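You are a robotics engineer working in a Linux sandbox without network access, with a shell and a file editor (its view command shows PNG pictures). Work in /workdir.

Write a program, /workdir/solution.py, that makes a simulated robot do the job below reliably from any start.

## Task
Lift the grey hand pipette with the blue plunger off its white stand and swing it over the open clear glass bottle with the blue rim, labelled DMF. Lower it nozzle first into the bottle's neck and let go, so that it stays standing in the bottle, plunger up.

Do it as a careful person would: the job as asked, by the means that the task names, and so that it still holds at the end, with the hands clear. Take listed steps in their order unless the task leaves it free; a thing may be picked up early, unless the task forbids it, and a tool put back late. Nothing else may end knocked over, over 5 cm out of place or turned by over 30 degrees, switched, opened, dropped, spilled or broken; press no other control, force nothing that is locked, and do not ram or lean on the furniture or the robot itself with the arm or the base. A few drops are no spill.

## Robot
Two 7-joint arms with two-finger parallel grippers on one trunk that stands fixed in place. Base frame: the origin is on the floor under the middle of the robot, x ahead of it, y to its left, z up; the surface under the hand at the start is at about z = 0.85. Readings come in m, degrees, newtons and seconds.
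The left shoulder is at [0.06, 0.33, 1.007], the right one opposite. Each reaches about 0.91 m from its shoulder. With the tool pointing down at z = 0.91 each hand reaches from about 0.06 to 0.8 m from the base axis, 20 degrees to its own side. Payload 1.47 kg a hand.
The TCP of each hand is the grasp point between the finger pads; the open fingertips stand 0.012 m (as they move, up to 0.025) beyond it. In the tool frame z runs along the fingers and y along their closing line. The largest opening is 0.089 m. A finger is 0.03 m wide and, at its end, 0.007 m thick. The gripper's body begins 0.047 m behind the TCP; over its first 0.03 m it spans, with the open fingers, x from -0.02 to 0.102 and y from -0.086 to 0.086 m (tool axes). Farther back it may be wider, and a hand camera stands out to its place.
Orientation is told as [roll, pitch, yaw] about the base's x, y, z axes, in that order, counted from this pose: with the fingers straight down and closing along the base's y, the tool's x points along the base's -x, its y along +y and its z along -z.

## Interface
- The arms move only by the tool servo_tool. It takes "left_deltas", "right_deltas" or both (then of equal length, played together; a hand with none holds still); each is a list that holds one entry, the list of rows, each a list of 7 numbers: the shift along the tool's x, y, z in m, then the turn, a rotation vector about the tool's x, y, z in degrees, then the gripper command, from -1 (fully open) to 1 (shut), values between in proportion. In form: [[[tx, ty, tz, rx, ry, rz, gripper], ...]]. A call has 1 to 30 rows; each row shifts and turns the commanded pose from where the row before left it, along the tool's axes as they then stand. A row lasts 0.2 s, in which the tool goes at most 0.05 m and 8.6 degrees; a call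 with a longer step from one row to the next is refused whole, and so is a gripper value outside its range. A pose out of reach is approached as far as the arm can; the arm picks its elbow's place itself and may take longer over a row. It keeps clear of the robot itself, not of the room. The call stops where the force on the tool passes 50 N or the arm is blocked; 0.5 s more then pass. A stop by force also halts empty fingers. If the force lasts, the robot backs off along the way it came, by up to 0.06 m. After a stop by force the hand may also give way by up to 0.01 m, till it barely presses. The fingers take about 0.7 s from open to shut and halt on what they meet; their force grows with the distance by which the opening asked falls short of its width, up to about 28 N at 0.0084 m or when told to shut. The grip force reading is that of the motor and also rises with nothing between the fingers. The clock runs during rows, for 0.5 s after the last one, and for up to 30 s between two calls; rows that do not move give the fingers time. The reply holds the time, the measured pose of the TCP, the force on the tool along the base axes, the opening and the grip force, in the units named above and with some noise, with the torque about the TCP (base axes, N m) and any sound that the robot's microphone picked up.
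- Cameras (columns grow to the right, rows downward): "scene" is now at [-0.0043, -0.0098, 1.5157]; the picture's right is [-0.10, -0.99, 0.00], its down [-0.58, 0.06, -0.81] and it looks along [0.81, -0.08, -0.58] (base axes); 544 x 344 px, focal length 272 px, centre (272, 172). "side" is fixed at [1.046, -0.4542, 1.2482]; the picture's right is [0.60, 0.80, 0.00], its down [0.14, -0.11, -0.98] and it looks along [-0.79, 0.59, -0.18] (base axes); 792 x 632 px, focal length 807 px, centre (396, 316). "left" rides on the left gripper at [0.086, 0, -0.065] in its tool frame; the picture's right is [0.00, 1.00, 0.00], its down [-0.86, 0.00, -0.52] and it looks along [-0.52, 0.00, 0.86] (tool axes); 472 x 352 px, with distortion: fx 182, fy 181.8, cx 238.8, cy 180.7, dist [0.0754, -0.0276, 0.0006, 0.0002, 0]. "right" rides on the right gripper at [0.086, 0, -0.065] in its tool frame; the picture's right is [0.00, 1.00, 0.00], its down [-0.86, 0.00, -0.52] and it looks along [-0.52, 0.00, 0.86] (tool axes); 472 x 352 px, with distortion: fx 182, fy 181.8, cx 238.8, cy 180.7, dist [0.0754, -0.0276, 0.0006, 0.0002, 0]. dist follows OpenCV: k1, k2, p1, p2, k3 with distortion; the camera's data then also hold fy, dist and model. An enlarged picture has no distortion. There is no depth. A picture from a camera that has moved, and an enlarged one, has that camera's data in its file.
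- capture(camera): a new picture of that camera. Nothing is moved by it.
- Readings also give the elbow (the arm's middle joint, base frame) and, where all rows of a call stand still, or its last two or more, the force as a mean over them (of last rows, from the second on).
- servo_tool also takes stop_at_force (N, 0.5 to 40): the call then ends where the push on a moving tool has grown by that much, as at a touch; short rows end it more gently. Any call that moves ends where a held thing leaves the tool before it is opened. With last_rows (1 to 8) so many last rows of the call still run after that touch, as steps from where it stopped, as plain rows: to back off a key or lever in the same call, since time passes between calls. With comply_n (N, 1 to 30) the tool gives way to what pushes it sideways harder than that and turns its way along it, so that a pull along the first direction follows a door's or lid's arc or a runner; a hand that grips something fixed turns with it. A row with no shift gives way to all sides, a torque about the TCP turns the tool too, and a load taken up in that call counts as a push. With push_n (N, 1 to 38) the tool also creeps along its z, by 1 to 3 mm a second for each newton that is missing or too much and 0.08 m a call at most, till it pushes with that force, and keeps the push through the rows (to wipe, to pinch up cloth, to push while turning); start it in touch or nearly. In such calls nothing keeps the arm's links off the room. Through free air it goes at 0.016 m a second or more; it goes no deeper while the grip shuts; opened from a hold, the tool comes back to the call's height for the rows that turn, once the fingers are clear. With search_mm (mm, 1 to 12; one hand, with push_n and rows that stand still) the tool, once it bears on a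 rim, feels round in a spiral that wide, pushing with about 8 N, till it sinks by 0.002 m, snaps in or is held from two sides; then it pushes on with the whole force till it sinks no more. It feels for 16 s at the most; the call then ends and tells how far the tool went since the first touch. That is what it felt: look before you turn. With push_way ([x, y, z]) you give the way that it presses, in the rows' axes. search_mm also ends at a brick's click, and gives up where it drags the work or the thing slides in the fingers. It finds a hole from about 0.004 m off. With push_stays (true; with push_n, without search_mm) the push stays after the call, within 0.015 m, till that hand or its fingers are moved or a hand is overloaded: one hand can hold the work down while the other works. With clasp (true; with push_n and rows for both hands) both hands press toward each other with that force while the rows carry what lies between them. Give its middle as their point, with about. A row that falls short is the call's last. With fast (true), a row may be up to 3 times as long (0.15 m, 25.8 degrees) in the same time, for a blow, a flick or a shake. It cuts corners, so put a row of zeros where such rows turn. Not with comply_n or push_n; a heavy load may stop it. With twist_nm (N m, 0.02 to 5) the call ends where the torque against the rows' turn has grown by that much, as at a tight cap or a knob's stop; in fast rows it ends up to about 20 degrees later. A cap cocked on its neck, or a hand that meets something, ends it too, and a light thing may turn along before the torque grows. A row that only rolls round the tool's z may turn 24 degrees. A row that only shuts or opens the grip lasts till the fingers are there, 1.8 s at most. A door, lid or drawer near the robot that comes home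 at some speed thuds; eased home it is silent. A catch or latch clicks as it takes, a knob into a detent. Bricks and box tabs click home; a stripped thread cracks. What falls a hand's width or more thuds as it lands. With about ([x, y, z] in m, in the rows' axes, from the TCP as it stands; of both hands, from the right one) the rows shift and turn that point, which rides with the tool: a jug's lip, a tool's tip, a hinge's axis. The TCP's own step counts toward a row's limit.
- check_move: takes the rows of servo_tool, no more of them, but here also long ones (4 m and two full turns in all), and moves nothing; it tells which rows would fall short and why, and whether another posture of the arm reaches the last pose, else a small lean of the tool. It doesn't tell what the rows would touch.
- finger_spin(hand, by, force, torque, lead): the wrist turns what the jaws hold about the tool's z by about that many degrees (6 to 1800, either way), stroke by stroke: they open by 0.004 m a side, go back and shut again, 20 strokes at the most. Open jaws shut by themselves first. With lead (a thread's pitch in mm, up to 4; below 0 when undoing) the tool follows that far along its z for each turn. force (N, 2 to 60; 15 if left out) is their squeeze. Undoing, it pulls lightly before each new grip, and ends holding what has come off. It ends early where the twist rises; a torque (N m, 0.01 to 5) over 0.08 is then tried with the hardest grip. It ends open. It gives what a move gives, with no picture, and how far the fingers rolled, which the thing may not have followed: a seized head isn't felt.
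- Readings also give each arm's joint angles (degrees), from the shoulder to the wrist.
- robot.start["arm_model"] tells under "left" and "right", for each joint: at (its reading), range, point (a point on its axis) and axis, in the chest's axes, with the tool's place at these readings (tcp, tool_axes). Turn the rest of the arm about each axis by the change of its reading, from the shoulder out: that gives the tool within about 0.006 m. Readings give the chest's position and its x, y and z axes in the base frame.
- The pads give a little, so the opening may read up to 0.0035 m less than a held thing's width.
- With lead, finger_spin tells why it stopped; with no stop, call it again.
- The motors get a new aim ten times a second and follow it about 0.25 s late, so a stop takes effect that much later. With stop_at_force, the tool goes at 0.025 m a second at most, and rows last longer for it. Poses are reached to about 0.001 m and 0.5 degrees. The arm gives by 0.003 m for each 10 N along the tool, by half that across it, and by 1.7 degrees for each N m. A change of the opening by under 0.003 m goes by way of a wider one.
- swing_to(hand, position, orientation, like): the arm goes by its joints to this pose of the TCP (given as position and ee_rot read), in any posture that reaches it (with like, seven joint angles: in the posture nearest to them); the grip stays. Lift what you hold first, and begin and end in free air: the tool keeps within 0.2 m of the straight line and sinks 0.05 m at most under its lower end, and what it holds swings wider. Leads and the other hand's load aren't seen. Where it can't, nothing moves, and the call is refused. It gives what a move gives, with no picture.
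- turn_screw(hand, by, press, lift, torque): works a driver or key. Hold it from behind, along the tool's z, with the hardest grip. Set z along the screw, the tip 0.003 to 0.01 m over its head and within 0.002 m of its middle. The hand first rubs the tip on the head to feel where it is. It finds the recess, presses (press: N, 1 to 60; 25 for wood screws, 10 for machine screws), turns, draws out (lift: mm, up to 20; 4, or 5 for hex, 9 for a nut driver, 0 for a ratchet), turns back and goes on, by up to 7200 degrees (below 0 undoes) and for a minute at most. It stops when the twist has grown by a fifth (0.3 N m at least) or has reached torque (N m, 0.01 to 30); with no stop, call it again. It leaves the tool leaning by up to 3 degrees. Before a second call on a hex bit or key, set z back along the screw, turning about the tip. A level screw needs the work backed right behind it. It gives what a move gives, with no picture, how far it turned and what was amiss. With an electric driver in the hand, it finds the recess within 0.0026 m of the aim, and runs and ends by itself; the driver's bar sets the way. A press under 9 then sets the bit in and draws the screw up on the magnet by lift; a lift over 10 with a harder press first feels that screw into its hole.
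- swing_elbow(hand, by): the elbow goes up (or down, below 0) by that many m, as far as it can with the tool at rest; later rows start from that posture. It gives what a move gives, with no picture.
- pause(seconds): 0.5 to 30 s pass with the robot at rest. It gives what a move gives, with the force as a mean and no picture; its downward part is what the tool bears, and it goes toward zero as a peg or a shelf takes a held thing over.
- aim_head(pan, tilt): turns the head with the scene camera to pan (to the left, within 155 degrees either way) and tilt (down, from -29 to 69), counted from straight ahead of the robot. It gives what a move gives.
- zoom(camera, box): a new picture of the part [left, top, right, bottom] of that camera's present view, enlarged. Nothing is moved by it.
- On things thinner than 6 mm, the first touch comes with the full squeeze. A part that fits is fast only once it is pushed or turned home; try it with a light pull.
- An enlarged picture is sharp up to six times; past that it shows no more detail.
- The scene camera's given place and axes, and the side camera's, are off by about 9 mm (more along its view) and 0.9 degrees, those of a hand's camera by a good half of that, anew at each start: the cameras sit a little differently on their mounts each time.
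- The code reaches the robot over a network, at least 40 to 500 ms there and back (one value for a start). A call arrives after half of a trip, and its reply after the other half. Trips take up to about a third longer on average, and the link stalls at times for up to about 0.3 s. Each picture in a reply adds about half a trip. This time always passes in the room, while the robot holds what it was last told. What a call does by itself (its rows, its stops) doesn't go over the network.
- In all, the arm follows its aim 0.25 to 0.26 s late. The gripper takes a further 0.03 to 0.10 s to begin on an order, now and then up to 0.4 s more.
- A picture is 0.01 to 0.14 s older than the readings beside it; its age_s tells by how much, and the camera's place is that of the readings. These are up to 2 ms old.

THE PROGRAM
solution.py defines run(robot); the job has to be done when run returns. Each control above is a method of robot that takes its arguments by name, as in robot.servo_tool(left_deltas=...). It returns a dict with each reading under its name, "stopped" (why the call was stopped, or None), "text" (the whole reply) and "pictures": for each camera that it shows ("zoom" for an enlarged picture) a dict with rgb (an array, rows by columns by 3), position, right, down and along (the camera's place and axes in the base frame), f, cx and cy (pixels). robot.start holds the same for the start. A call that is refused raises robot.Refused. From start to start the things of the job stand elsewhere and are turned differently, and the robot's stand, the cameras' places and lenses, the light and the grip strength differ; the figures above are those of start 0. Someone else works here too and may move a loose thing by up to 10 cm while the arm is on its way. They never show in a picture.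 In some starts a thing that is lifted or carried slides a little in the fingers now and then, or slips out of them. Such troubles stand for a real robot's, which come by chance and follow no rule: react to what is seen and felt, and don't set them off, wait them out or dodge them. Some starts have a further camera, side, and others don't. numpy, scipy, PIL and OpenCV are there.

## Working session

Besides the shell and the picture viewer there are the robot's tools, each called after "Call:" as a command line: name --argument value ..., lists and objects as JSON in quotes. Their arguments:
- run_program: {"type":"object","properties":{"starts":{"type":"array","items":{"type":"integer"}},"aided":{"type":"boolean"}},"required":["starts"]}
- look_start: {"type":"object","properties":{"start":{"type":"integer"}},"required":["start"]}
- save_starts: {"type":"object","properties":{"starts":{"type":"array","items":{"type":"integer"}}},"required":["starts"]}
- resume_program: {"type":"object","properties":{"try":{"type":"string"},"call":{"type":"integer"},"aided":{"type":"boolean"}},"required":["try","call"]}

Start 0 reads:
clock: 0.0
left_position: [0.3523, 0.1711, 1.2162]
left_ee_rot: [0.0, 0.0, 0.0]
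left_contact_force: [-0.3, 0.6, 1.3]
left_torque: [0.0, 0.0, 0.0]
left_grip_width: 0.089
left_finger_force: 0.1
left_joint angles: [54.4, -22.1, -17.6, 95.5, -6.8, 105.5, -143.8]
left_elbow: [0.034, 0.392, 1.2937]
right_position: [0.3402, -0.1939, 1.242]
right_ee_rot: [0.0, 0.0, 0.0]
right_contact_force: [-0.5, 0.1, -0.2]
right_torque: [0.0, -0.01, 0.01]
right_grip_width: 0.0887
right_finger_force: 0.0
right_joint angles: [71.7, -26.5, -27.8, 91.2, -13.0, 112.1, -138.5]
right_elbow: [0.0548, -0.4219, 1.29]
chest position: [0.0, -0.0, 1.0072]
chest axes: [[1.0, -0.0002, 0.0], [0.0002, 1.0, 0.0], [0.0, 0.0, 1.0]]
head pan, tilt: [-5.7, 35.5]
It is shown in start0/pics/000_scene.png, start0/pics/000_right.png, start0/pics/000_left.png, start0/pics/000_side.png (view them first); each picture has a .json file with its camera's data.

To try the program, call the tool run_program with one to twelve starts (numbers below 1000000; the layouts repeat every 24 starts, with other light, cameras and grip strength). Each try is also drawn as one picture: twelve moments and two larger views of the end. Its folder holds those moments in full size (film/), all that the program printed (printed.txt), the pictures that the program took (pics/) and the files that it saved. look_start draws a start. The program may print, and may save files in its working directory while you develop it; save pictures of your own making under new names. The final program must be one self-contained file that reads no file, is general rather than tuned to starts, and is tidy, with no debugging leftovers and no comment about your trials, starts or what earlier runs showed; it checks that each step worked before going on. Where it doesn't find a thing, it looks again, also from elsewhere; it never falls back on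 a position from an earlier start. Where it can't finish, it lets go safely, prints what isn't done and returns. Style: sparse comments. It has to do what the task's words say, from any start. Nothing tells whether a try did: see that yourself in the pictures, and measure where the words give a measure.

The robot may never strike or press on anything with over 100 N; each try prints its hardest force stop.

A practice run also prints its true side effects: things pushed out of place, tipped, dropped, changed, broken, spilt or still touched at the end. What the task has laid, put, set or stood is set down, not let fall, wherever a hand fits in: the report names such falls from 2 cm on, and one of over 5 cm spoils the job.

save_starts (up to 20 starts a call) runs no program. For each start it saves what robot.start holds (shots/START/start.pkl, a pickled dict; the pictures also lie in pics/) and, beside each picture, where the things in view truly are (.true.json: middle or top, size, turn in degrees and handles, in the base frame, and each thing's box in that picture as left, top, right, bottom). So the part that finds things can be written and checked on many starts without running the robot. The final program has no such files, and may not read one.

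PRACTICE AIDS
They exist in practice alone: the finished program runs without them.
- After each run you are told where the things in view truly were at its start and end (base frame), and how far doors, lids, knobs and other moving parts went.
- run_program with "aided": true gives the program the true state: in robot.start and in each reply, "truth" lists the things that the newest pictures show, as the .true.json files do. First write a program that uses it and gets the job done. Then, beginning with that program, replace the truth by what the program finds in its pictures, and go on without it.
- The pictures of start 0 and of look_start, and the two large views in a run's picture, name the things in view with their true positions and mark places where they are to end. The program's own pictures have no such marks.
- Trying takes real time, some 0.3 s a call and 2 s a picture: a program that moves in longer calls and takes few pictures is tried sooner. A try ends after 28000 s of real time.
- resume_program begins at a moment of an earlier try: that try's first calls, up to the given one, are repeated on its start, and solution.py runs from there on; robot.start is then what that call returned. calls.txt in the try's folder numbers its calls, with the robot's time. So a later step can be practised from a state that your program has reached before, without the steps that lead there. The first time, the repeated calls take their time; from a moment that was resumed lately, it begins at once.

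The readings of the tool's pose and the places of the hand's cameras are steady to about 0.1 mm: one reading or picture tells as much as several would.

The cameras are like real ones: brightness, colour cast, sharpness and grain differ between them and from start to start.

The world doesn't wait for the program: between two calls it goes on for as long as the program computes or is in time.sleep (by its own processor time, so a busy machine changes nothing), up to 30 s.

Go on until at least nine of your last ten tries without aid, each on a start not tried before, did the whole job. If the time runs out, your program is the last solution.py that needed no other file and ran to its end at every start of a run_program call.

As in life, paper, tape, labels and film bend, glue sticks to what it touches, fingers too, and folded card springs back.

```bash
cd /workdir; ls -laR . | head -50; cat start0/pics/*.json; nproc; python3 --version
```

```text
.:
total 16
drwxr-xr-x  4 agent agent 4096 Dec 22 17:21 .
drwxr-xr-x 22 root  root  4096 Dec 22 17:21 ..
drwxr-xr-x  2 agent agent 4096 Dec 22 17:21 pics
drwxr-xr-x  3 agent agent 4096 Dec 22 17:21 start0

./pics:
total 8
drwxr-xr-x 2 agent agent 4096 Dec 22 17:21 .
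drwxr-xr-x 4 agent agent 4096 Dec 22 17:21 ..

./start0:
total 12
drwxr-xr-x 3 agent agent 4096 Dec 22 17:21 .
drwxr-xr-x 4 agent agent 4096 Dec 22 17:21 ..
drwxr-xr-x 2 agent agent 4096 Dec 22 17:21 pics

./start0/pics:
total 1232
drwxr-xr-x 2 agent agent   4096 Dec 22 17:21 .
drwxr-xr-x 3 agent agent   4096 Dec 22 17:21 ..
-rw-r--r-- 1 agent agent    274 Jan  1  1970 000_left.json
-rw-r--r-- 1 agent agent 221615 Jan  1  1970 000_left.png
-rw-r--r-- 1 agent agent    274 Jan  1  1970 000_right.json
-rw-r--r-- 1 agent agent 214798 Jan  1  1970 000_right.png
-rw-r--r-- 1 agent agent    200 Jan  1  1970 000_scene.json
-rw-r--r-- 1 agent agent 260539 Jan  1  1970 000_scene.png
-rw-r--r-- 1 agent agent    197 Jan  1  1970 000_side.json
-rw-r--r-- 1 agent agent 532208 Jan  1  1970 000_side.png
{"position": [0.2665, 0.1711, 1.2811], "right": [-0.0021, 1.0, -0.0005], "down": [0.8546, 0.0021, 0.5193], "along": [0.5193, 0.0006, -0.8546], "f": 182.0, "cx": 238.8, "cy": 180.7, "fy": 181.8, "dist": [0.0754, -0.0276, 0.0006, 0.0002, 0], "model": "radial", "age_s": 0.108}{"position": [0.2536, -0.1924, 1.3065], "right": [-0.0021, 1.0, -0.001], "down": [0.8547, 0.0023, 0.5191], "along": [0.5191, 0.0003, -0.8547], "f": 182.0, "cx": 238.8, "cy": 180.7, "fy": 181.8, "dist": [0.0754, -0.0276, 0.0006, 0.0002, 0], "model": "radial", "age_s": 0.114}{"position": [-0.0043, -0.0098, 1.5157], "right": [-0.1003, -0.995, 0.0], "down": [-0.5772, 0.0582, -0.8145], "along": [0.8104, -0.0817, -0.5801], "f": 271.9, "cx": 272.0, "cy": 172.0, "age_s": 0.115}{"position": [1.046, -0.4542, 1.2482], "right": [0.5994, 0.8004, 0.0], "down": [0.1421, -0.1064, -0.9841], "along": [-0.7877, 0.5899, -0.1776], "f": 807.3, "cx": 396.0, "cy": 316.0, "age_s": 0.117}2
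Python 3.13.15
```

View /workdir/start0/pics/000_scene.png

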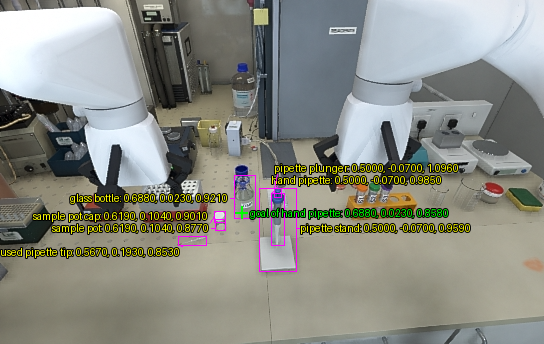

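View /workdir/start0/pics/000_right.png

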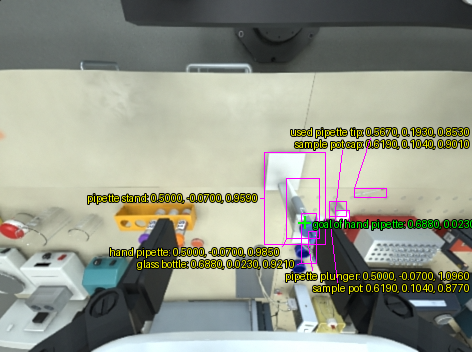

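View /workdir/start0/pics/000_left.png

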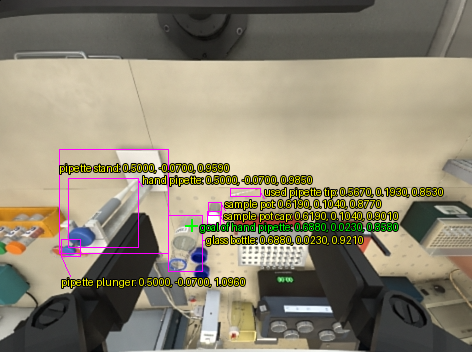

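View /workdir/start0/pics/000_side.png

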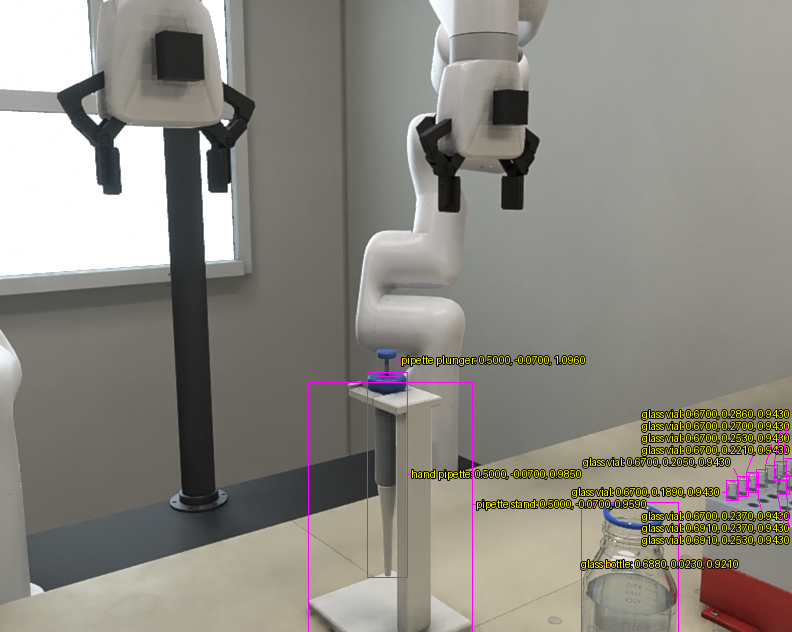

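Call:
save_starts --starts '[0,1,2,3,4,5,6,7,8,9,10,11,12,13,14,15,16,17,18,19]'

```text
shots/0: start.pkl, pics/000_scene.true.json, pics/000_right.true.json, pics/000_left.true.json, pics/000_side.true.json
shots/1: start.pkl, pics/000_scene.true.json, pics/000_right.true.json, pics/000_left.true.json, pics/000_side.true.json
shots/2: start.pkl, pics/000_scene.true.json, pics/000_right.true.json, pics/000_left.true.json, pics/000_side.true.json
shots/3: start.pkl, pics/000_scene.true.json, pics/000_right.true.json, pics/000_left.true.json, pics/000_side.true.json
shots/4: start.pkl, pics/000_scene.true.json, pics/000_right.true.json, pics/000_left.true.json, pics/000_side.true.json
shots/5: start.pkl, pics/000_scene.true.json, pics/000_right.true.json, pics/000_left.true.json, pics/000_side.true.json
shots/6: start.pkl, pics/000_scene.true.json, pics/000_right.true.json, pics/000_left.true.json, pics/000_side.true.json
shots/7: start.pkl, pics/000_scene.true.json, pics/000_right.true.json, pics/000_left.true.json, pics/000_side.true.json
shots/8: start.pkl, pics/000_scene.true.json, pics/000_right.true.json, pics/000_left.true.json, pics/000_side.true.json
shots/9: start.pkl, pics/000_scene.true.json, pics/000_right.true.json, pics/000_left.true.json, pics/000_side.true.json
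shots/10: start.pkl, pics/000_scene.true.json, pics/000_right.true.json, pics/000_left.true.json, pics/000_side.true.json
shots/11: start.pkl, pics/000_scene.true.json, pics/000_right.true.json, pics/000_left.true.json, pics/000_side.true.json
shots/12: start.pkl, pics/000_scene.true.json, pics/000_right.true.json, pics/000_left.true.json, pics/000_side.true.json
shots/13: start.pkl, pics/000_scene.true.json, pics/000_right.true.json, pics/000_left.true.json, pics/000_side.true.json
shots/14: start.pkl, pics/000_scene.true.json, pics/000_right.true.json, pics/000_left.true.json, pics/000_side.true.json
shots/15: start.pkl, pics/000_scene.true.json, pics/000_right.true.json, pics/000_left.true.json, pics/000_side.true.json
shots/16: start.pkl, pics/000_scene.true.json, pics/000_right.true.json, pics/000_left.true.json, pics/000_side.true.json
shots/17: start.pkl, pics/000_scene.true.json, pics/000_right.true.json, pics/000_left.true.json, pics/000_side.true.json
shots/18: start.pkl, pics/000_scene.true.json, pics/000_right.true.json, pics/000_left.true.json, pics/000_side.true.json
shots/19: start.pkl, pics/000_scene.true.json, pics/000_right.true.json, pics/000_left.true.json, pics/000_side.true.json
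```

Call:
save_starts --starts '[20,21,22,23]'

```text
shots/20: start.pkl, pics/000_scene.true.json, pics/000_right.true.json, pics/000_left.true.json, pics/000_side.true.json
shots/21: start.pkl, pics/000_scene.true.json, pics/000_right.true.json, pics/000_left.true.json, pics/000_side.true.json
shots/22: start.pkl, pics/000_scene.true.json, pics/000_right.true.json, pics/000_left.true.json, pics/000_side.true.json
shots/23: start.pkl, pics/000_scene.true.json, pics/000_right.true.json, pics/000_left.true.json, pics/000_side.true.json
```

```bash
cd /workdir; ls shots/0 shots/0/pics; cat shots/0/pics/000_scene.true.json; echo; cat shots/0/pics/000_side.true.json | head -c 3000; python3 -c "
import pickle
d=pickle.load(open('shots/0/start.pkl','rb'))
for k,v in d.items():
    if k=='pictures':
        for c,p in v.items(): print(c,{a:(b.shape if hasattr(b,'shape') and b.ndim>1 else b) for a,b in p.items()})
    else: print(k,repr(v))
"
```

```text
shots/0:
pics
start.pkl

shots/0/pics:
000_left.json
000_left.png
000_left.true.json
000_right.json
000_right.png
000_right.true.json
000_scene.json
000_scene.png
000_scene.true.json
000_side.json
000_side.png
000_side.true.json
{"time_s": 0.0, "things": [{"name": "hand pipette", "centre": [0.5, -0.07, 0.985], "size": [0.034, 0.034, 0.183], "yaw": -90.0, "tilt": 180, "foot_top_z": [0.894, 1.077], "box": [271, 193, 284, 245]}, {"name": "glass bottle", "centre": [0.688, 0.023, 0.921], "size": [0.07, 0.07, 0.143], "yaw": -115.0, "tilt": 0, "foot_top_z": [0.85, 0.993], "box": [234, 175, 255, 218]}, {"name": "pipette plunger", "centre": [0.5, -0.07, 1.096], "handles": [[0.5, -0.07, 1.099]], "moves": "slides", "axis": [0.0, 0.0, -1.0], "now": -0.0, "shut_open": [0.0, 0.014], "box": [274, 188, 281, 197]}, {"name": "pipette stand",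 "centre": [0.5, -0.07, 0.959], "size": [0.1, 0.12, 0.219], "yaw": -90.0, "tilt": 0, "foot_top_z": [0.85, 1.069], "box": [259, 188, 296, 271]}, {"name": "sample pot cap", "centre": [0.619, 0.104, 0.901], "size": [0.034, 0.034, 0.012], "yaw": -90.0, "tilt": 0, "foot_top_z": [0.895, 0.907], "box": [214, 211, 225, 222]}, {"name": "glass vial", "centre": [0.67, 0.189, 0.943], "size": [0.009, 0.009, 0.06], "yaw": -77.0, "tilt": 0, "foot_top_z": [0.914, 0.973]}, {"name": "glass vial", "centre": [0.67, 0.205, 0.943], "size": [0.009, 0.009, 0.06], "yaw": -64.0, "tilt": 0, "foot_top_z": [0.914, 0.973]}, {"name": "used pipette tip", "centre": [0.567, 0.193, 0.853], "size": [0.01, 0.01, 0.088], "yaw": -160.0, "tilt": 93, "foot_top_z": [0.844, 0.862], "box": [178, 236, 206, 245]}, {"name": "glass vial", "centre": [0.67, 0.221, 0.943], "size": [0.009, 0.009, 0.06], "yaw": -101.0, "tilt": 0, "foot_top_z": [0.914, 0.973]}, {"name": "glass vial", "centre": [0.67, 0.237, 0.943], "size": [0.009, 0.009, 0.06], "yaw": -88.0, "tilt": 0, "foot_top_z": [0.914, 0.973]}, {"name": "glass vial", "centre": [0.67, 0.253, 0.943], "size": [0.009, 0.009, 0.06], "yaw": -75.0, "tilt": 0, "foot_top_z": [0.914, 0.973]}, {"name": "glass vial", "centre": [0.67, 0.27, 0.943], "size": [0.009, 0.009, 0.06], "yaw": -62.0, "tilt": 0, "foot_top_z": [0.914, 0.973]}, {"name": "glass vial", "centre": [0.67, 0.286, 0.943], "size": [0.009, 0.009, 0.06], "yaw": -99.0, "tilt": 0, "foot_top_z": [0.914, 0.973]}, {"name": "sample pot", "centre": [0.619, 0.104, 0.877], "size": [0.032, 0.032, 0.054], "yaw": -90.0, "tilt": 0, "foot_top_z": [0.85, 0.904], "box": [215, 219, 225, 230]}, {"name": "glass vial", "centre": [0.691, 0.237, 0.943], "size": [0.009, 0.009, 0.06], "yaw": -85.0, "tilt": 0, "foot_top_z": [0.914, 0.973]}, {"name":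 "glass vial", "centre": [0.691, 0.253, 0.943], "size": [0.009, 0.009, 0.06], "yaw": -72.0, "tilt": 0, "foot_top_z": [0.914, 0.973]}]}
{"time_s": 0.0, "things": [{"name": "hand pipette", "centre": [0.5, -0.07, 0.985], "size": [0.034, 0.034, 0.183], "yaw": -90.0, "tilt": 180, "foot_top_z": [0.894, 1.077], "box": [367, 372, 407, 577]}, {"name": "glass bottle", "centre": [0.688, 0.023, 0.921], "size": [0.07, 0.07, 0.143], "yaw": -115.0, "tilt": 0, "foot_top_z": [0.85, 0.993], "box": [581, 502, 678, 632]}, {"name": "pipette plunger", "centre": [0.5, -0.07, 1.096], "handles": [[0.5, -0.07, 1.099]], "moves": "slides", "axis": [0.0, 0.0, -1.0], "now": -0.0, "shut_open": [0.0, 0.014], "box": [377, 349, 397, 376]}, {"name": "pipette stand", "centre": [0.5, -0.07, 0.959], "size": [0.1, 0.12, 0.219], "yaw": -90.0, "tilt": 0, "foot_top_z": [0.85, 1.069], "box": [308, 382, 472, 632]}, {"name": "sample pot cap", "centre": [0.619, 0.104, 0.901], "size": [0.034, 0.034, 0.012], "yaw": -90.0, "tilt": 0, "foot_top_z": [0.895, 0.907]}, {"name": "glass vial", "centre": [0.67, 0.189, 0.943], "size": [0.009, 0.009, 0.06], "yaw": -77.0, "tilt": 0, "foot_top_z": [0.914, 0.973], "box": [726, 480, 738, 500]}, {"name": "glass vial", "centre": [0.67, 0.205, 0.943], "size": [0.009, 0.009, 0.06], "yaw": -64.0, "tilt": 0, "foot_top_z": [0.914, 0.973], "box": [737, 476, 748, 496]}, {"name": "used pipette tip", "centre": [0.567, 0.193, 0.853], "size": [0.01, 0.01, 0.088], "yaw": -160.0, "tilt": 93, "foot_top_z": [0.844, 0.862]}, {"name": "glass vial", "centre": [0.67, 0.221, 0.943], "size": [0.009, 0.009, 0.06], "yaw": -101.0, "tilt": 0, "foot_top_z": [0.914, 0.973], "box": [746, 472, 758, 492]}, {"name": "glass vial", "centre": [0.67, 0.237, 0.943], "size": [0.009, 0.009, 0.06], "yaw": -88.0, "tilt": 0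, "foot_top_z": [0.914, 0.973], "box": [756, 469, 767, 487]}, {"name": "glass vial", "centre": [0.67, 0.253, 0.943], "size": [0.009, 0.009, 0.06], "yaw": -75.0, "tilt": 0, "foot_top_z": [0.914, 0.973], "box": [765, 465, 777, 483]}, {"name": "glass vial", "centre": [0.67, 0.27, 0.943], "size": [0.009, 0.009, 0.06], "yaw": -62.0, "tilt": 0, "foot_top_z": [0.914, 0.973], "box": [774, 461, 786, 480]}, {"name": "glass vial", "centre": [0.67, 0.286, 0.943], "size": [0.009, 0.009, 0.06], "yaw": -99.0, "tilt": 0, "foot_top_z": [0.914, 0.973], "box": [783, 458, 792, 476]}, {"name": "sample pot", "centre": [0.619, 0.104, 0.877], "size": [0.032, 0.032, 0.054], "yaw": -90.0, "tilt": 0, "foot_top_z": [0.85, 0.904]}, {"name": "glass vial", "centre": [0.691, 0.237, 0.943], "size": [0.009, 0.009, 0.06], "yaw": -85.0, "tilt": 0, "foot_top_z": [0.914, 0.973], "box": [777, 475, 789, 494]}, {"name": "glass vial", "centre": [0.691, 0.253, 0.943], "size": [0.009, 0.009, 0.06], "yaw": -72.0, "tilt": 0, "foot_top_z": [0.914, 0.973], "box": [786, 471, 792, 490]}]}stopped None
text 'clock: 0.0\nleft_position: [0.3523, 0.1711, 1.2162]\nleft_ee_rot: [0.0, 0.0, 0.0]\nleft_contact_force: [-0.3, 0.6, 1.3]\nleft_torque: [0.0, 0.0, 0.0]\nleft_grip_width: 0.089\nleft_finger_force: 0.1\nleft_joint angles: [54.4, -22.1, -17.6, 95.5, -6.8, 105.5, -143.8]\nleft_elbow: [0.034, 0.392, 1.2937]\nright_position: [0.3402, -0.1939, 1.242]\nright_ee_rot: [0.0, 0.0, 0.0]\nright_contact_force: [-0.5, 0.1, -0.2]\nright_torque: [0.0, -0.01, 0.01]\nright_grip_width: 0.0887\nright_finger_force: 0.0\nright_joint angles: [71.7, -26.5, -27.8, 91.2, -13.0, 112.1, -138.5]\nright_elbow: [0.0548, -0.4219, 1.29]\nchest position: [0.0, -0.0, 1.0072]\nchest axes: [[1.0, -0.0002, 0.0], [0.0002, 1.0, 0.0], [0.0, 0.0, 1.0]]\nhead pan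, tilt: [-5.7, 35.5]'
clock 0.0
left_position [0.3523, 0.1711, 1.2162]
left_ee_rot [0.0, 0.0, 0.0]
left_contact_force [-0.3, 0.6, 1.3]
left_torque [0.0, 0.0, 0.0]
left_grip_width 0.089
left_finger_force 0.1
left_joint angles [54.4, -22.1, -17.6, 95.5, -6.8, 105.5, -143.8]
left_elbow [0.034, 0.392, 1.2937]
right_position [0.3402, -0.1939, 1.242]
right_ee_rot [0.0, 0.0, 0.0]
right_contact_force [-0.5, 0.1, -0.2]
right_torque [0.0, -0.01, 0.01]
right_grip_width 0.0887
right_finger_force 0.0
right_joint angles [71.7, -26.5, -27.8, 91.2, -13.0, 112.1, -138.5]
right_elbow [0.0548, -0.4219, 1.29]
chest position [0.0, -0.0, 1.0072]
chest axes [[1.0, -0.0002, 0.0], [0.0002, 1.0, 0.0], [0.0, 0.0, 1.0]]
head pan, tilt [-5.7, 35.5]
scene {'position': array([-0.0043, -0.0098,  1.5157]), 'right': array([-0.1003, -0.995 ,  0.    ]), 'down': array([-0.5772,  0.0582, -0.8145]), 'along': array([ 0.8104, -0.0817, -0.5801]), 'f': 271.9, 'cx': 272.0, 'cy': 172.0, 'age_s': 0.115, 'rgb': (344, 544, 3)}
right {'position': array([ 0.2536, -0.1924,  1.3065]), 'right': array([-0.0021,  1.    , -0.001 ]), 'down': array([0.8547, 0.0023, 0.5191]), 'along': array([ 5.191e-01,  3.000e-04, -8.547e-01]), 'f': 182.0, 'cx': 238.8, 'cy': 180.7, 'fy': 181.8, 'dist': array([ 0.0754, -0.0276,  0.0006,  0.0002,  0.    ]), 'model': 'radial', 'age_s': 0.114, 'rgb': (352, 472, 3)}
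left {'position': array([0.2665, 0.1711, 1.2811]), 'right': array([-2.1e-03,  1.0e+00, -5.0e-04]), 'down': array([0.8546, 0.0021, 0.5193]), 'along': array([ 5.193e-01,  6.000e-04, -8.546e-01]), 'f': 182.0, 'cx': 238.8, 'cy': 180.7, 'fy': 181.8, 'dist': array([ 0.0754, -0.0276,  0.0006,  0.0002,  0.    ]), 'model': 'radial', 'age_s': 0.108, 'rgb': (352, 472, 3)}
side {'position': array([ 1.046 , -0.4542,  1.2482]), 'right': array([0.5994, 0.8004, 0.    ]), 'down': array([ 0.1421, -0.1064, -0.9841]), 'along': array([-0.7877,  0.5899, -0.1776]), 'f': 807.3, 'cx': 396.0, 'cy': 316.0, 'age_s': 0.117, 'rgb': (632, 792, 3)}
arm_model {'left': {'at': [54.4, -22.13, -17.61, 95.53, -6.82, 105.55, -143.83], 'range': [[-175.0, 175.0], [-116.0, 118.0], [-175.0, 175.0], [-3.0, 181.0], [-175.0, 175.0], [-95.0, 178.0], [-175.0, 175.0]], 'point': [[0.06, 0.33, 0.0], [0.06, 0.33, 0.0], [-0.0043, 0.4198, 0.2714], [0.0356, 0.3913, 0.2903], [0.2907, 0.2161, 0.4562], [0.2907, 0.2161, 0.4562], [0.3521, 0.1712, 0.3592]], 'axis': [[0.0, 0.0, -1.0], [0.8131, 0.5821, 0.0], [0.2193, -0.3063, -0.9263], [0.6118, 0.7827, -0.114], [-0.7776, 0.5688, -0.2681], [0.5903, 0.8072, 0.0003], [-0.0002, -0.0003, 1.0]], 'slides': [False, False, False, False, False, False, False], 'tcp': [0.3521, 0.1713, 0.2094], 'tool_axes': [[-1.0, 0.0002, -0.0002], [0.0002, 1.0, 0.0003], [0.0002, 0.0003, -1.0]]}, 'right': {'at': [71.7, -26.52, -27.82, 91.18, -13.0, 112.11, -138.52], 'range': [[-175.0, 175.0], [-116.0, 118.0], [-175.0, 175.0], [-3.0, 181.0], [-175.0, 175.0], [-95.0, 178.0], [-175.0, 175.0]], 'point': [[0.06, -0.33, 0.0], [0.06, -0.33, 0.0], [0.0189, -0.4542, 0.2622], [0.0552, -0.4225, 0.2829], [0.2833, -0.2442, 0.4818], [0.2833, -0.2442, 0.4818], [0.3402, -0.1939, 0.3848]], 'axis': [[0.0, 0.0, 1.0], [-0.9494, 0.3139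, 0.0], [-0.1402, -0.4239, 0.8948], [-0.7086, 0.6741, 0.2084], [0.6943, 0.6135, 0.3763], [-0.6622, 0.7494, 0.0], [0.0, -0.0001, -1.0]], 'slides': [False, False, False, False, False, False, False], 'tcp': [0.3402, -0.1939, 0.235], 'tool_axes': [[-1.0, 0.0003, 0.0], [0.0003, 1.0, -0.0001], [0.0, -0.0001, -1.0]]}}
```

```bash
cd /workdir; cat > summ.py <<'E'
import pickle,json,glob,sys
import numpy as np
for s in range(24):
    d=pickle.load(open(f'shots/{s}/start.pkl','rb'))
    th={}
    for f in glob.glob(f'shots/{s}/pics/*.true.json'):
        for t in json.load(open(f))['things']: th[t['name']]=t
    p=th['hand pipette'];b=th['glass bottle'];st=th['pipette stand']
    print(s,'pip',p['centre'],p['yaw'],p['size'],p['foot_top_z'],'stand',st['yaw'],st['centre'],st['size'],'bot',b['centre'],b['size'],b['yaw'],'d %.3f'%np.hypot(p['centre'][0]-b['centre'][0],p['centre'][1]-b['centre'][1]))
    print('    ',d['left_position'],d['right_position'],d['head pan, tilt'],d['chest position'],list(d['pictures']), d['pictures']['scene']['f'],d['pictures']['left']['f'],sorted(set(th)-{'hand pipette','glass bottle','pipette stand','pipette plunger'}))
E
python3 summ.py
python3 -c "
from PIL import Image
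for c,(w,h) in (('scene',(544,344)),):
  for k in range(2):
    im=Image.new('RGB',(w*3,h*4))
    for i in range(12):
        im.paste(Image.open(f'shots/{k*12+i}/pics/000_{c}.png'),((i%3)*w,(i//3)*h))
    im.save(f'pics/m_{c}{k}.png')
"
```

```text
0 pip [0.5, -0.07, 0.985] -90.0 [0.034, 0.034, 0.183] [0.894, 1.077] stand -90.0 [0.5, -0.07, 0.959] [0.1, 0.12, 0.219] bot [0.688, 0.023, 0.921] [0.07, 0.07, 0.143] -115.0 d 0.210
     [0.3523, 0.1711, 1.2162] [0.3402, -0.1939, 1.242] [-5.7, 35.5] [0.0, -0.0, 1.0072] ['scene', 'right', 'left', 'side'] 271.9 182.0 ['glass vial', 'sample pot', 'sample pot cap', 'used pipette tip']
1 pip [0.5, -0.07, 0.985] -90.0 [0.034, 0.034, 0.183] [0.894, 1.077] stand -90.0 [0.5, -0.07, 0.959] [0.1, 0.12, 0.219] bot [0.561, 0.291, 0.921] [0.07, 0.07, 0.143] 88.0 d 0.366
     [0.3308, 0.2095, 1.2379] [0.3892, -0.0428, 1.1841] [22.6, 54.8] [0.0001, -0.0001, 1.0069] ['scene', 'right', 'left', 'side'] 209.1 182.0 ['glass vial', 'sample pot', 'sample pot cap', 'used pipette tip']
2 pip [0.5, -0.17, 0.985] -90.0 [0.034, 0.034, 0.183] [0.894, 1.077] stand -90.0 [0.5, -0.17, 0.959] [0.1, 0.12, 0.219] bot [0.846, 0.124, 0.921] [0.07, 0.07, 0.143] -38.0 d 0.454
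     [0.3567, 0.1608, 1.2185] [0.3016, -0.1078, 1.258] [-20.3, 47.7] [-0.0001, 0.0001, 1.0071] ['scene', 'right', 'left', 'side'] 222.7 182.0 ['glass vial', 'used pipette tip']
3 pip [0.5, -0.12, 0.985] -90.0 [0.034, 0.034, 0.183] [0.894, 1.077] stand -90.0 [0.5, -0.12, 0.959] [0.1, 0.12, 0.219] bot [0.72, 0.022, 0.921] [0.07, 0.07, 0.143] -29.0 d 0.262
     [0.3591, 0.156, 1.2141] [0.2957, -0.1236, 1.2656] [13.1, 50.6] [-0.0, 0.0, 1.0071] ['scene', 'right', 'left', 'side'] 255.9 182.0 ['glass vial', 'sample pot cap', 'used pipette tip']
4 pip [0.55, -0.12, 0.985] -90.0 [0.034, 0.034, 0.183] [0.894, 1.077] stand -90.0 [0.55, -0.12, 0.959] [0.1, 0.12, 0.219] bot [0.659, -0.132, 0.921] [0.07, 0.07, 0.143] -2.0 d 0.110
     [0.3891, 0.0433, 1.2819] [0.2684, -0.1755, 1.3045] [9.7, 44.7] [-0.0001, 0.0001, 1.0072] ['scene', 'right', 'left', 'side'] 220.6 182.0 []
5 pip [0.5, -0.17, 0.985] -90.0 [0.034, 0.034, 0.183] [0.894, 1.077] stand -90.0 [0.5, -0.17, 0.959] [0.1, 0.12, 0.219] bot [0.613, -0.086, 0.921] [0.07, 0.07, 0.143] 88.0 d 0.141
     [0.3846, 0.0738, 1.2174] [0.2618, -0.1849, 1.2965] [-8.4, 42.7] [-0.0, 0.0, 1.0071] ['scene', 'right', 'left', 'side'] 276.2 182.0 ['sample pot', 'sample pot cap', 'used pipette tip', 'vial rack']
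6 pip [0.55, -0.07, 0.985] -90.0 [0.034, 0.034, 0.183] [0.894, 1.077] stand -90.0 [0.55, -0.07, 0.959] [0.1, 0.12, 0.219] bot [0.738, -0.039, 0.921] [0.07, 0.07, 0.143] 91.0 d 0.191
     [0.3688, 0.132, 1.2453] [0.3549, -0.1653, 1.221] [-5.4, 41.7] [-0.0001, 0.0002, 1.007] ['scene', 'right', 'left', 'side'] 229.6 182.0 []
7 pip [0.55, -0.17, 0.985] -90.0 [0.034, 0.034, 0.183] [0.894, 1.077] stand -90.0 [0.55, -0.17, 0.959] [0.1, 0.12, 0.219] bot [0.605, 0.191, 0.921] [0.07, 0.07, 0.143] -2.0 d 0.365
     [0.3444, 0.1867, 1.2754] [0.3671, -0.136, 1.2379] [5.0, 30.7] [-0.0, 0.0, 1.0071] ['scene', 'right', 'left', 'side'] 206.5 182.0 []
8 pip [0.55, -0.12, 0.985] -90.0 [0.034, 0.034, 0.183] [0.894, 1.077] stand -90.0 [0.55, -0.12, 0.959] [0.1, 0.12, 0.219] bot [0.784, 0.007, 0.921] [0.07, 0.07, 0.143] 44.0 d 0.266
     [0.3074, 0.0903, 1.2897] [0.3504, -0.1746, 1.2251] [-21.6, 35.4] [0.0001, -0.0001, 1.0068] ['scene', 'right', 'left', 'side'] 223.6 182.0 []
9 pip [0.5, -0.12, 0.985] -90.0 [0.034, 0.034, 0.183] [0.894, 1.077] stand -90.0 [0.5, -0.12, 0.959] [0.1, 0.12, 0.219] bot [0.688, -0.043, 0.921] [0.07, 0.07, 0.143] -60.0 d 0.203
     [0.3706, 0.127, 1.2231] [0.32, -0.2256, 1.2486] [-17.4, 43.5] [-0.0001, 0.0001, 1.0071] ['scene', 'right', 'left', 'side'] 210.3 182.0 ['sample pot', 'sample pot cap', 'used pipette tip']
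10 pip [0.55, -0.12, 0.985] -90.0 [0.034, 0.034, 0.183] [0.894, 1.077] stand -90.0 [0.55, -0.12, 0.959] [0.1, 0.12, 0.219] bot [0.748, -0.001, 0.921] [0.07, 0.07, 0.143] 99.0 d 0.231
     [0.3734, 0.1178, 1.236] [0.341, -0.1927, 1.2409] [-8.1, 41.4] [-0.0001, 0.0001, 1.007] ['scene', 'right', 'left', 'side'] 208.5 182.0 ['sample pot cap']
11 pip [0.5, -0.17, 0.985] -90.0 [0.034, 0.034, 0.183] [0.894, 1.077] stand -90.0 [0.5, -0.17, 0.959] [0.1, 0.12, 0.219] bot [0.836, 0.031, 0.921] [0.07, 0.07, 0.143] 136.0 d 0.392
     [0.366, 0.139, 1.1841] [0.3266, -0.2163, 1.219] [-19.5, 48.2] [-0.0002, -0.0001, 1.0069] ['scene', 'right', 'left', 'side'] 212.4 182.0 ['glass vial', 'sample pot cap', 'used pipette tip']
12 pip [0.5, -0.17, 0.985] -90.0 [0.034, 0.034, 0.183] [0.894, 1.077] stand -90.0 [0.5, -0.17, 0.959] [0.1, 0.12, 0.219] bot [0.843, 0.054, 0.921] [0.07, 0.07, 0.143] -108.0 d 0.410
     [0.365, 0.1419, 1.2216] [0.3444, -0.1866, 1.2281] [-16.8, 47.5] [0.0, 0.0002, 1.0073] ['scene', 'right', 'left', 'side'] 215.3 182.0 ['glass vial', 'sample pot cap', 'used pipette tip']
13 pip [0.55, -0.12, 0.985] -90.0 [0.034, 0.034, 0.183] [0.894, 1.077] stand -90.0 [0.55, -0.12, 0.959] [0.1, 0.12, 0.219] bot [0.677, -0.113, 0.921] [0.07, 0.07, 0.143] 145.0 d 0.127
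     [0.3744, 0.1146, 1.2058] [0.3027, -0.2488, 1.2999] [-2.4, 45.7] [0.0, 0.0001, 1.0071] ['scene', 'right', 'left', 'side'] 275.2 182.0 ['glass vial', 'sample pot', 'sample pot cap', 'used pipette tip']
14 pip [0.5, -0.07, 0.985] -90.0 [0.034, 0.034, 0.183] [0.894, 1.077] stand -90.0 [0.5, -0.07, 0.959] [0.1, 0.12, 0.219] bot [0.733, 0.035, 0.921] [0.07, 0.07, 0.143] 77.0 d 0.256
     [0.3663, 0.1387, 1.207] [0.2816, -0.1526, 1.2962] [-9.6, 36.4] [0.0, -0.0001, 1.0071] ['scene', 'right', 'left', 'side'] 277.8 182.0 ['glass vial', 'sample pot', 'sample pot cap', 'used pipette tip']
15 pip [0.5, -0.17, 0.985] -90.0 [0.034, 0.034, 0.183] [0.894, 1.077] stand -90.0 [0.5, -0.17, 0.959] [0.1, 0.12, 0.219] bot [0.722, -0.049, 0.921] [0.07, 0.07, 0.143] 130.0 d 0.253
     [0.379, 0.0984, 1.1839] [0.3466, -0.1824, 1.2189] [8.4, 37.4] [-0.0002, -0.0001, 1.0069] ['scene', 'right', 'left', 'side'] 276.4 182.0 ['glass vial', 'sample pot', 'sample pot cap', 'used pipette tip', 'vial rack']Traceback (most recent call last):
  File "/workdir/summ.py", line 8, in <module>
    p=th['hand pipette'];b=th['glass bottle'];st=th['pipette stand']
                                                 ~~^^^^^^^^^^^^^^^^^
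KeyError: 'pipette stand'
```

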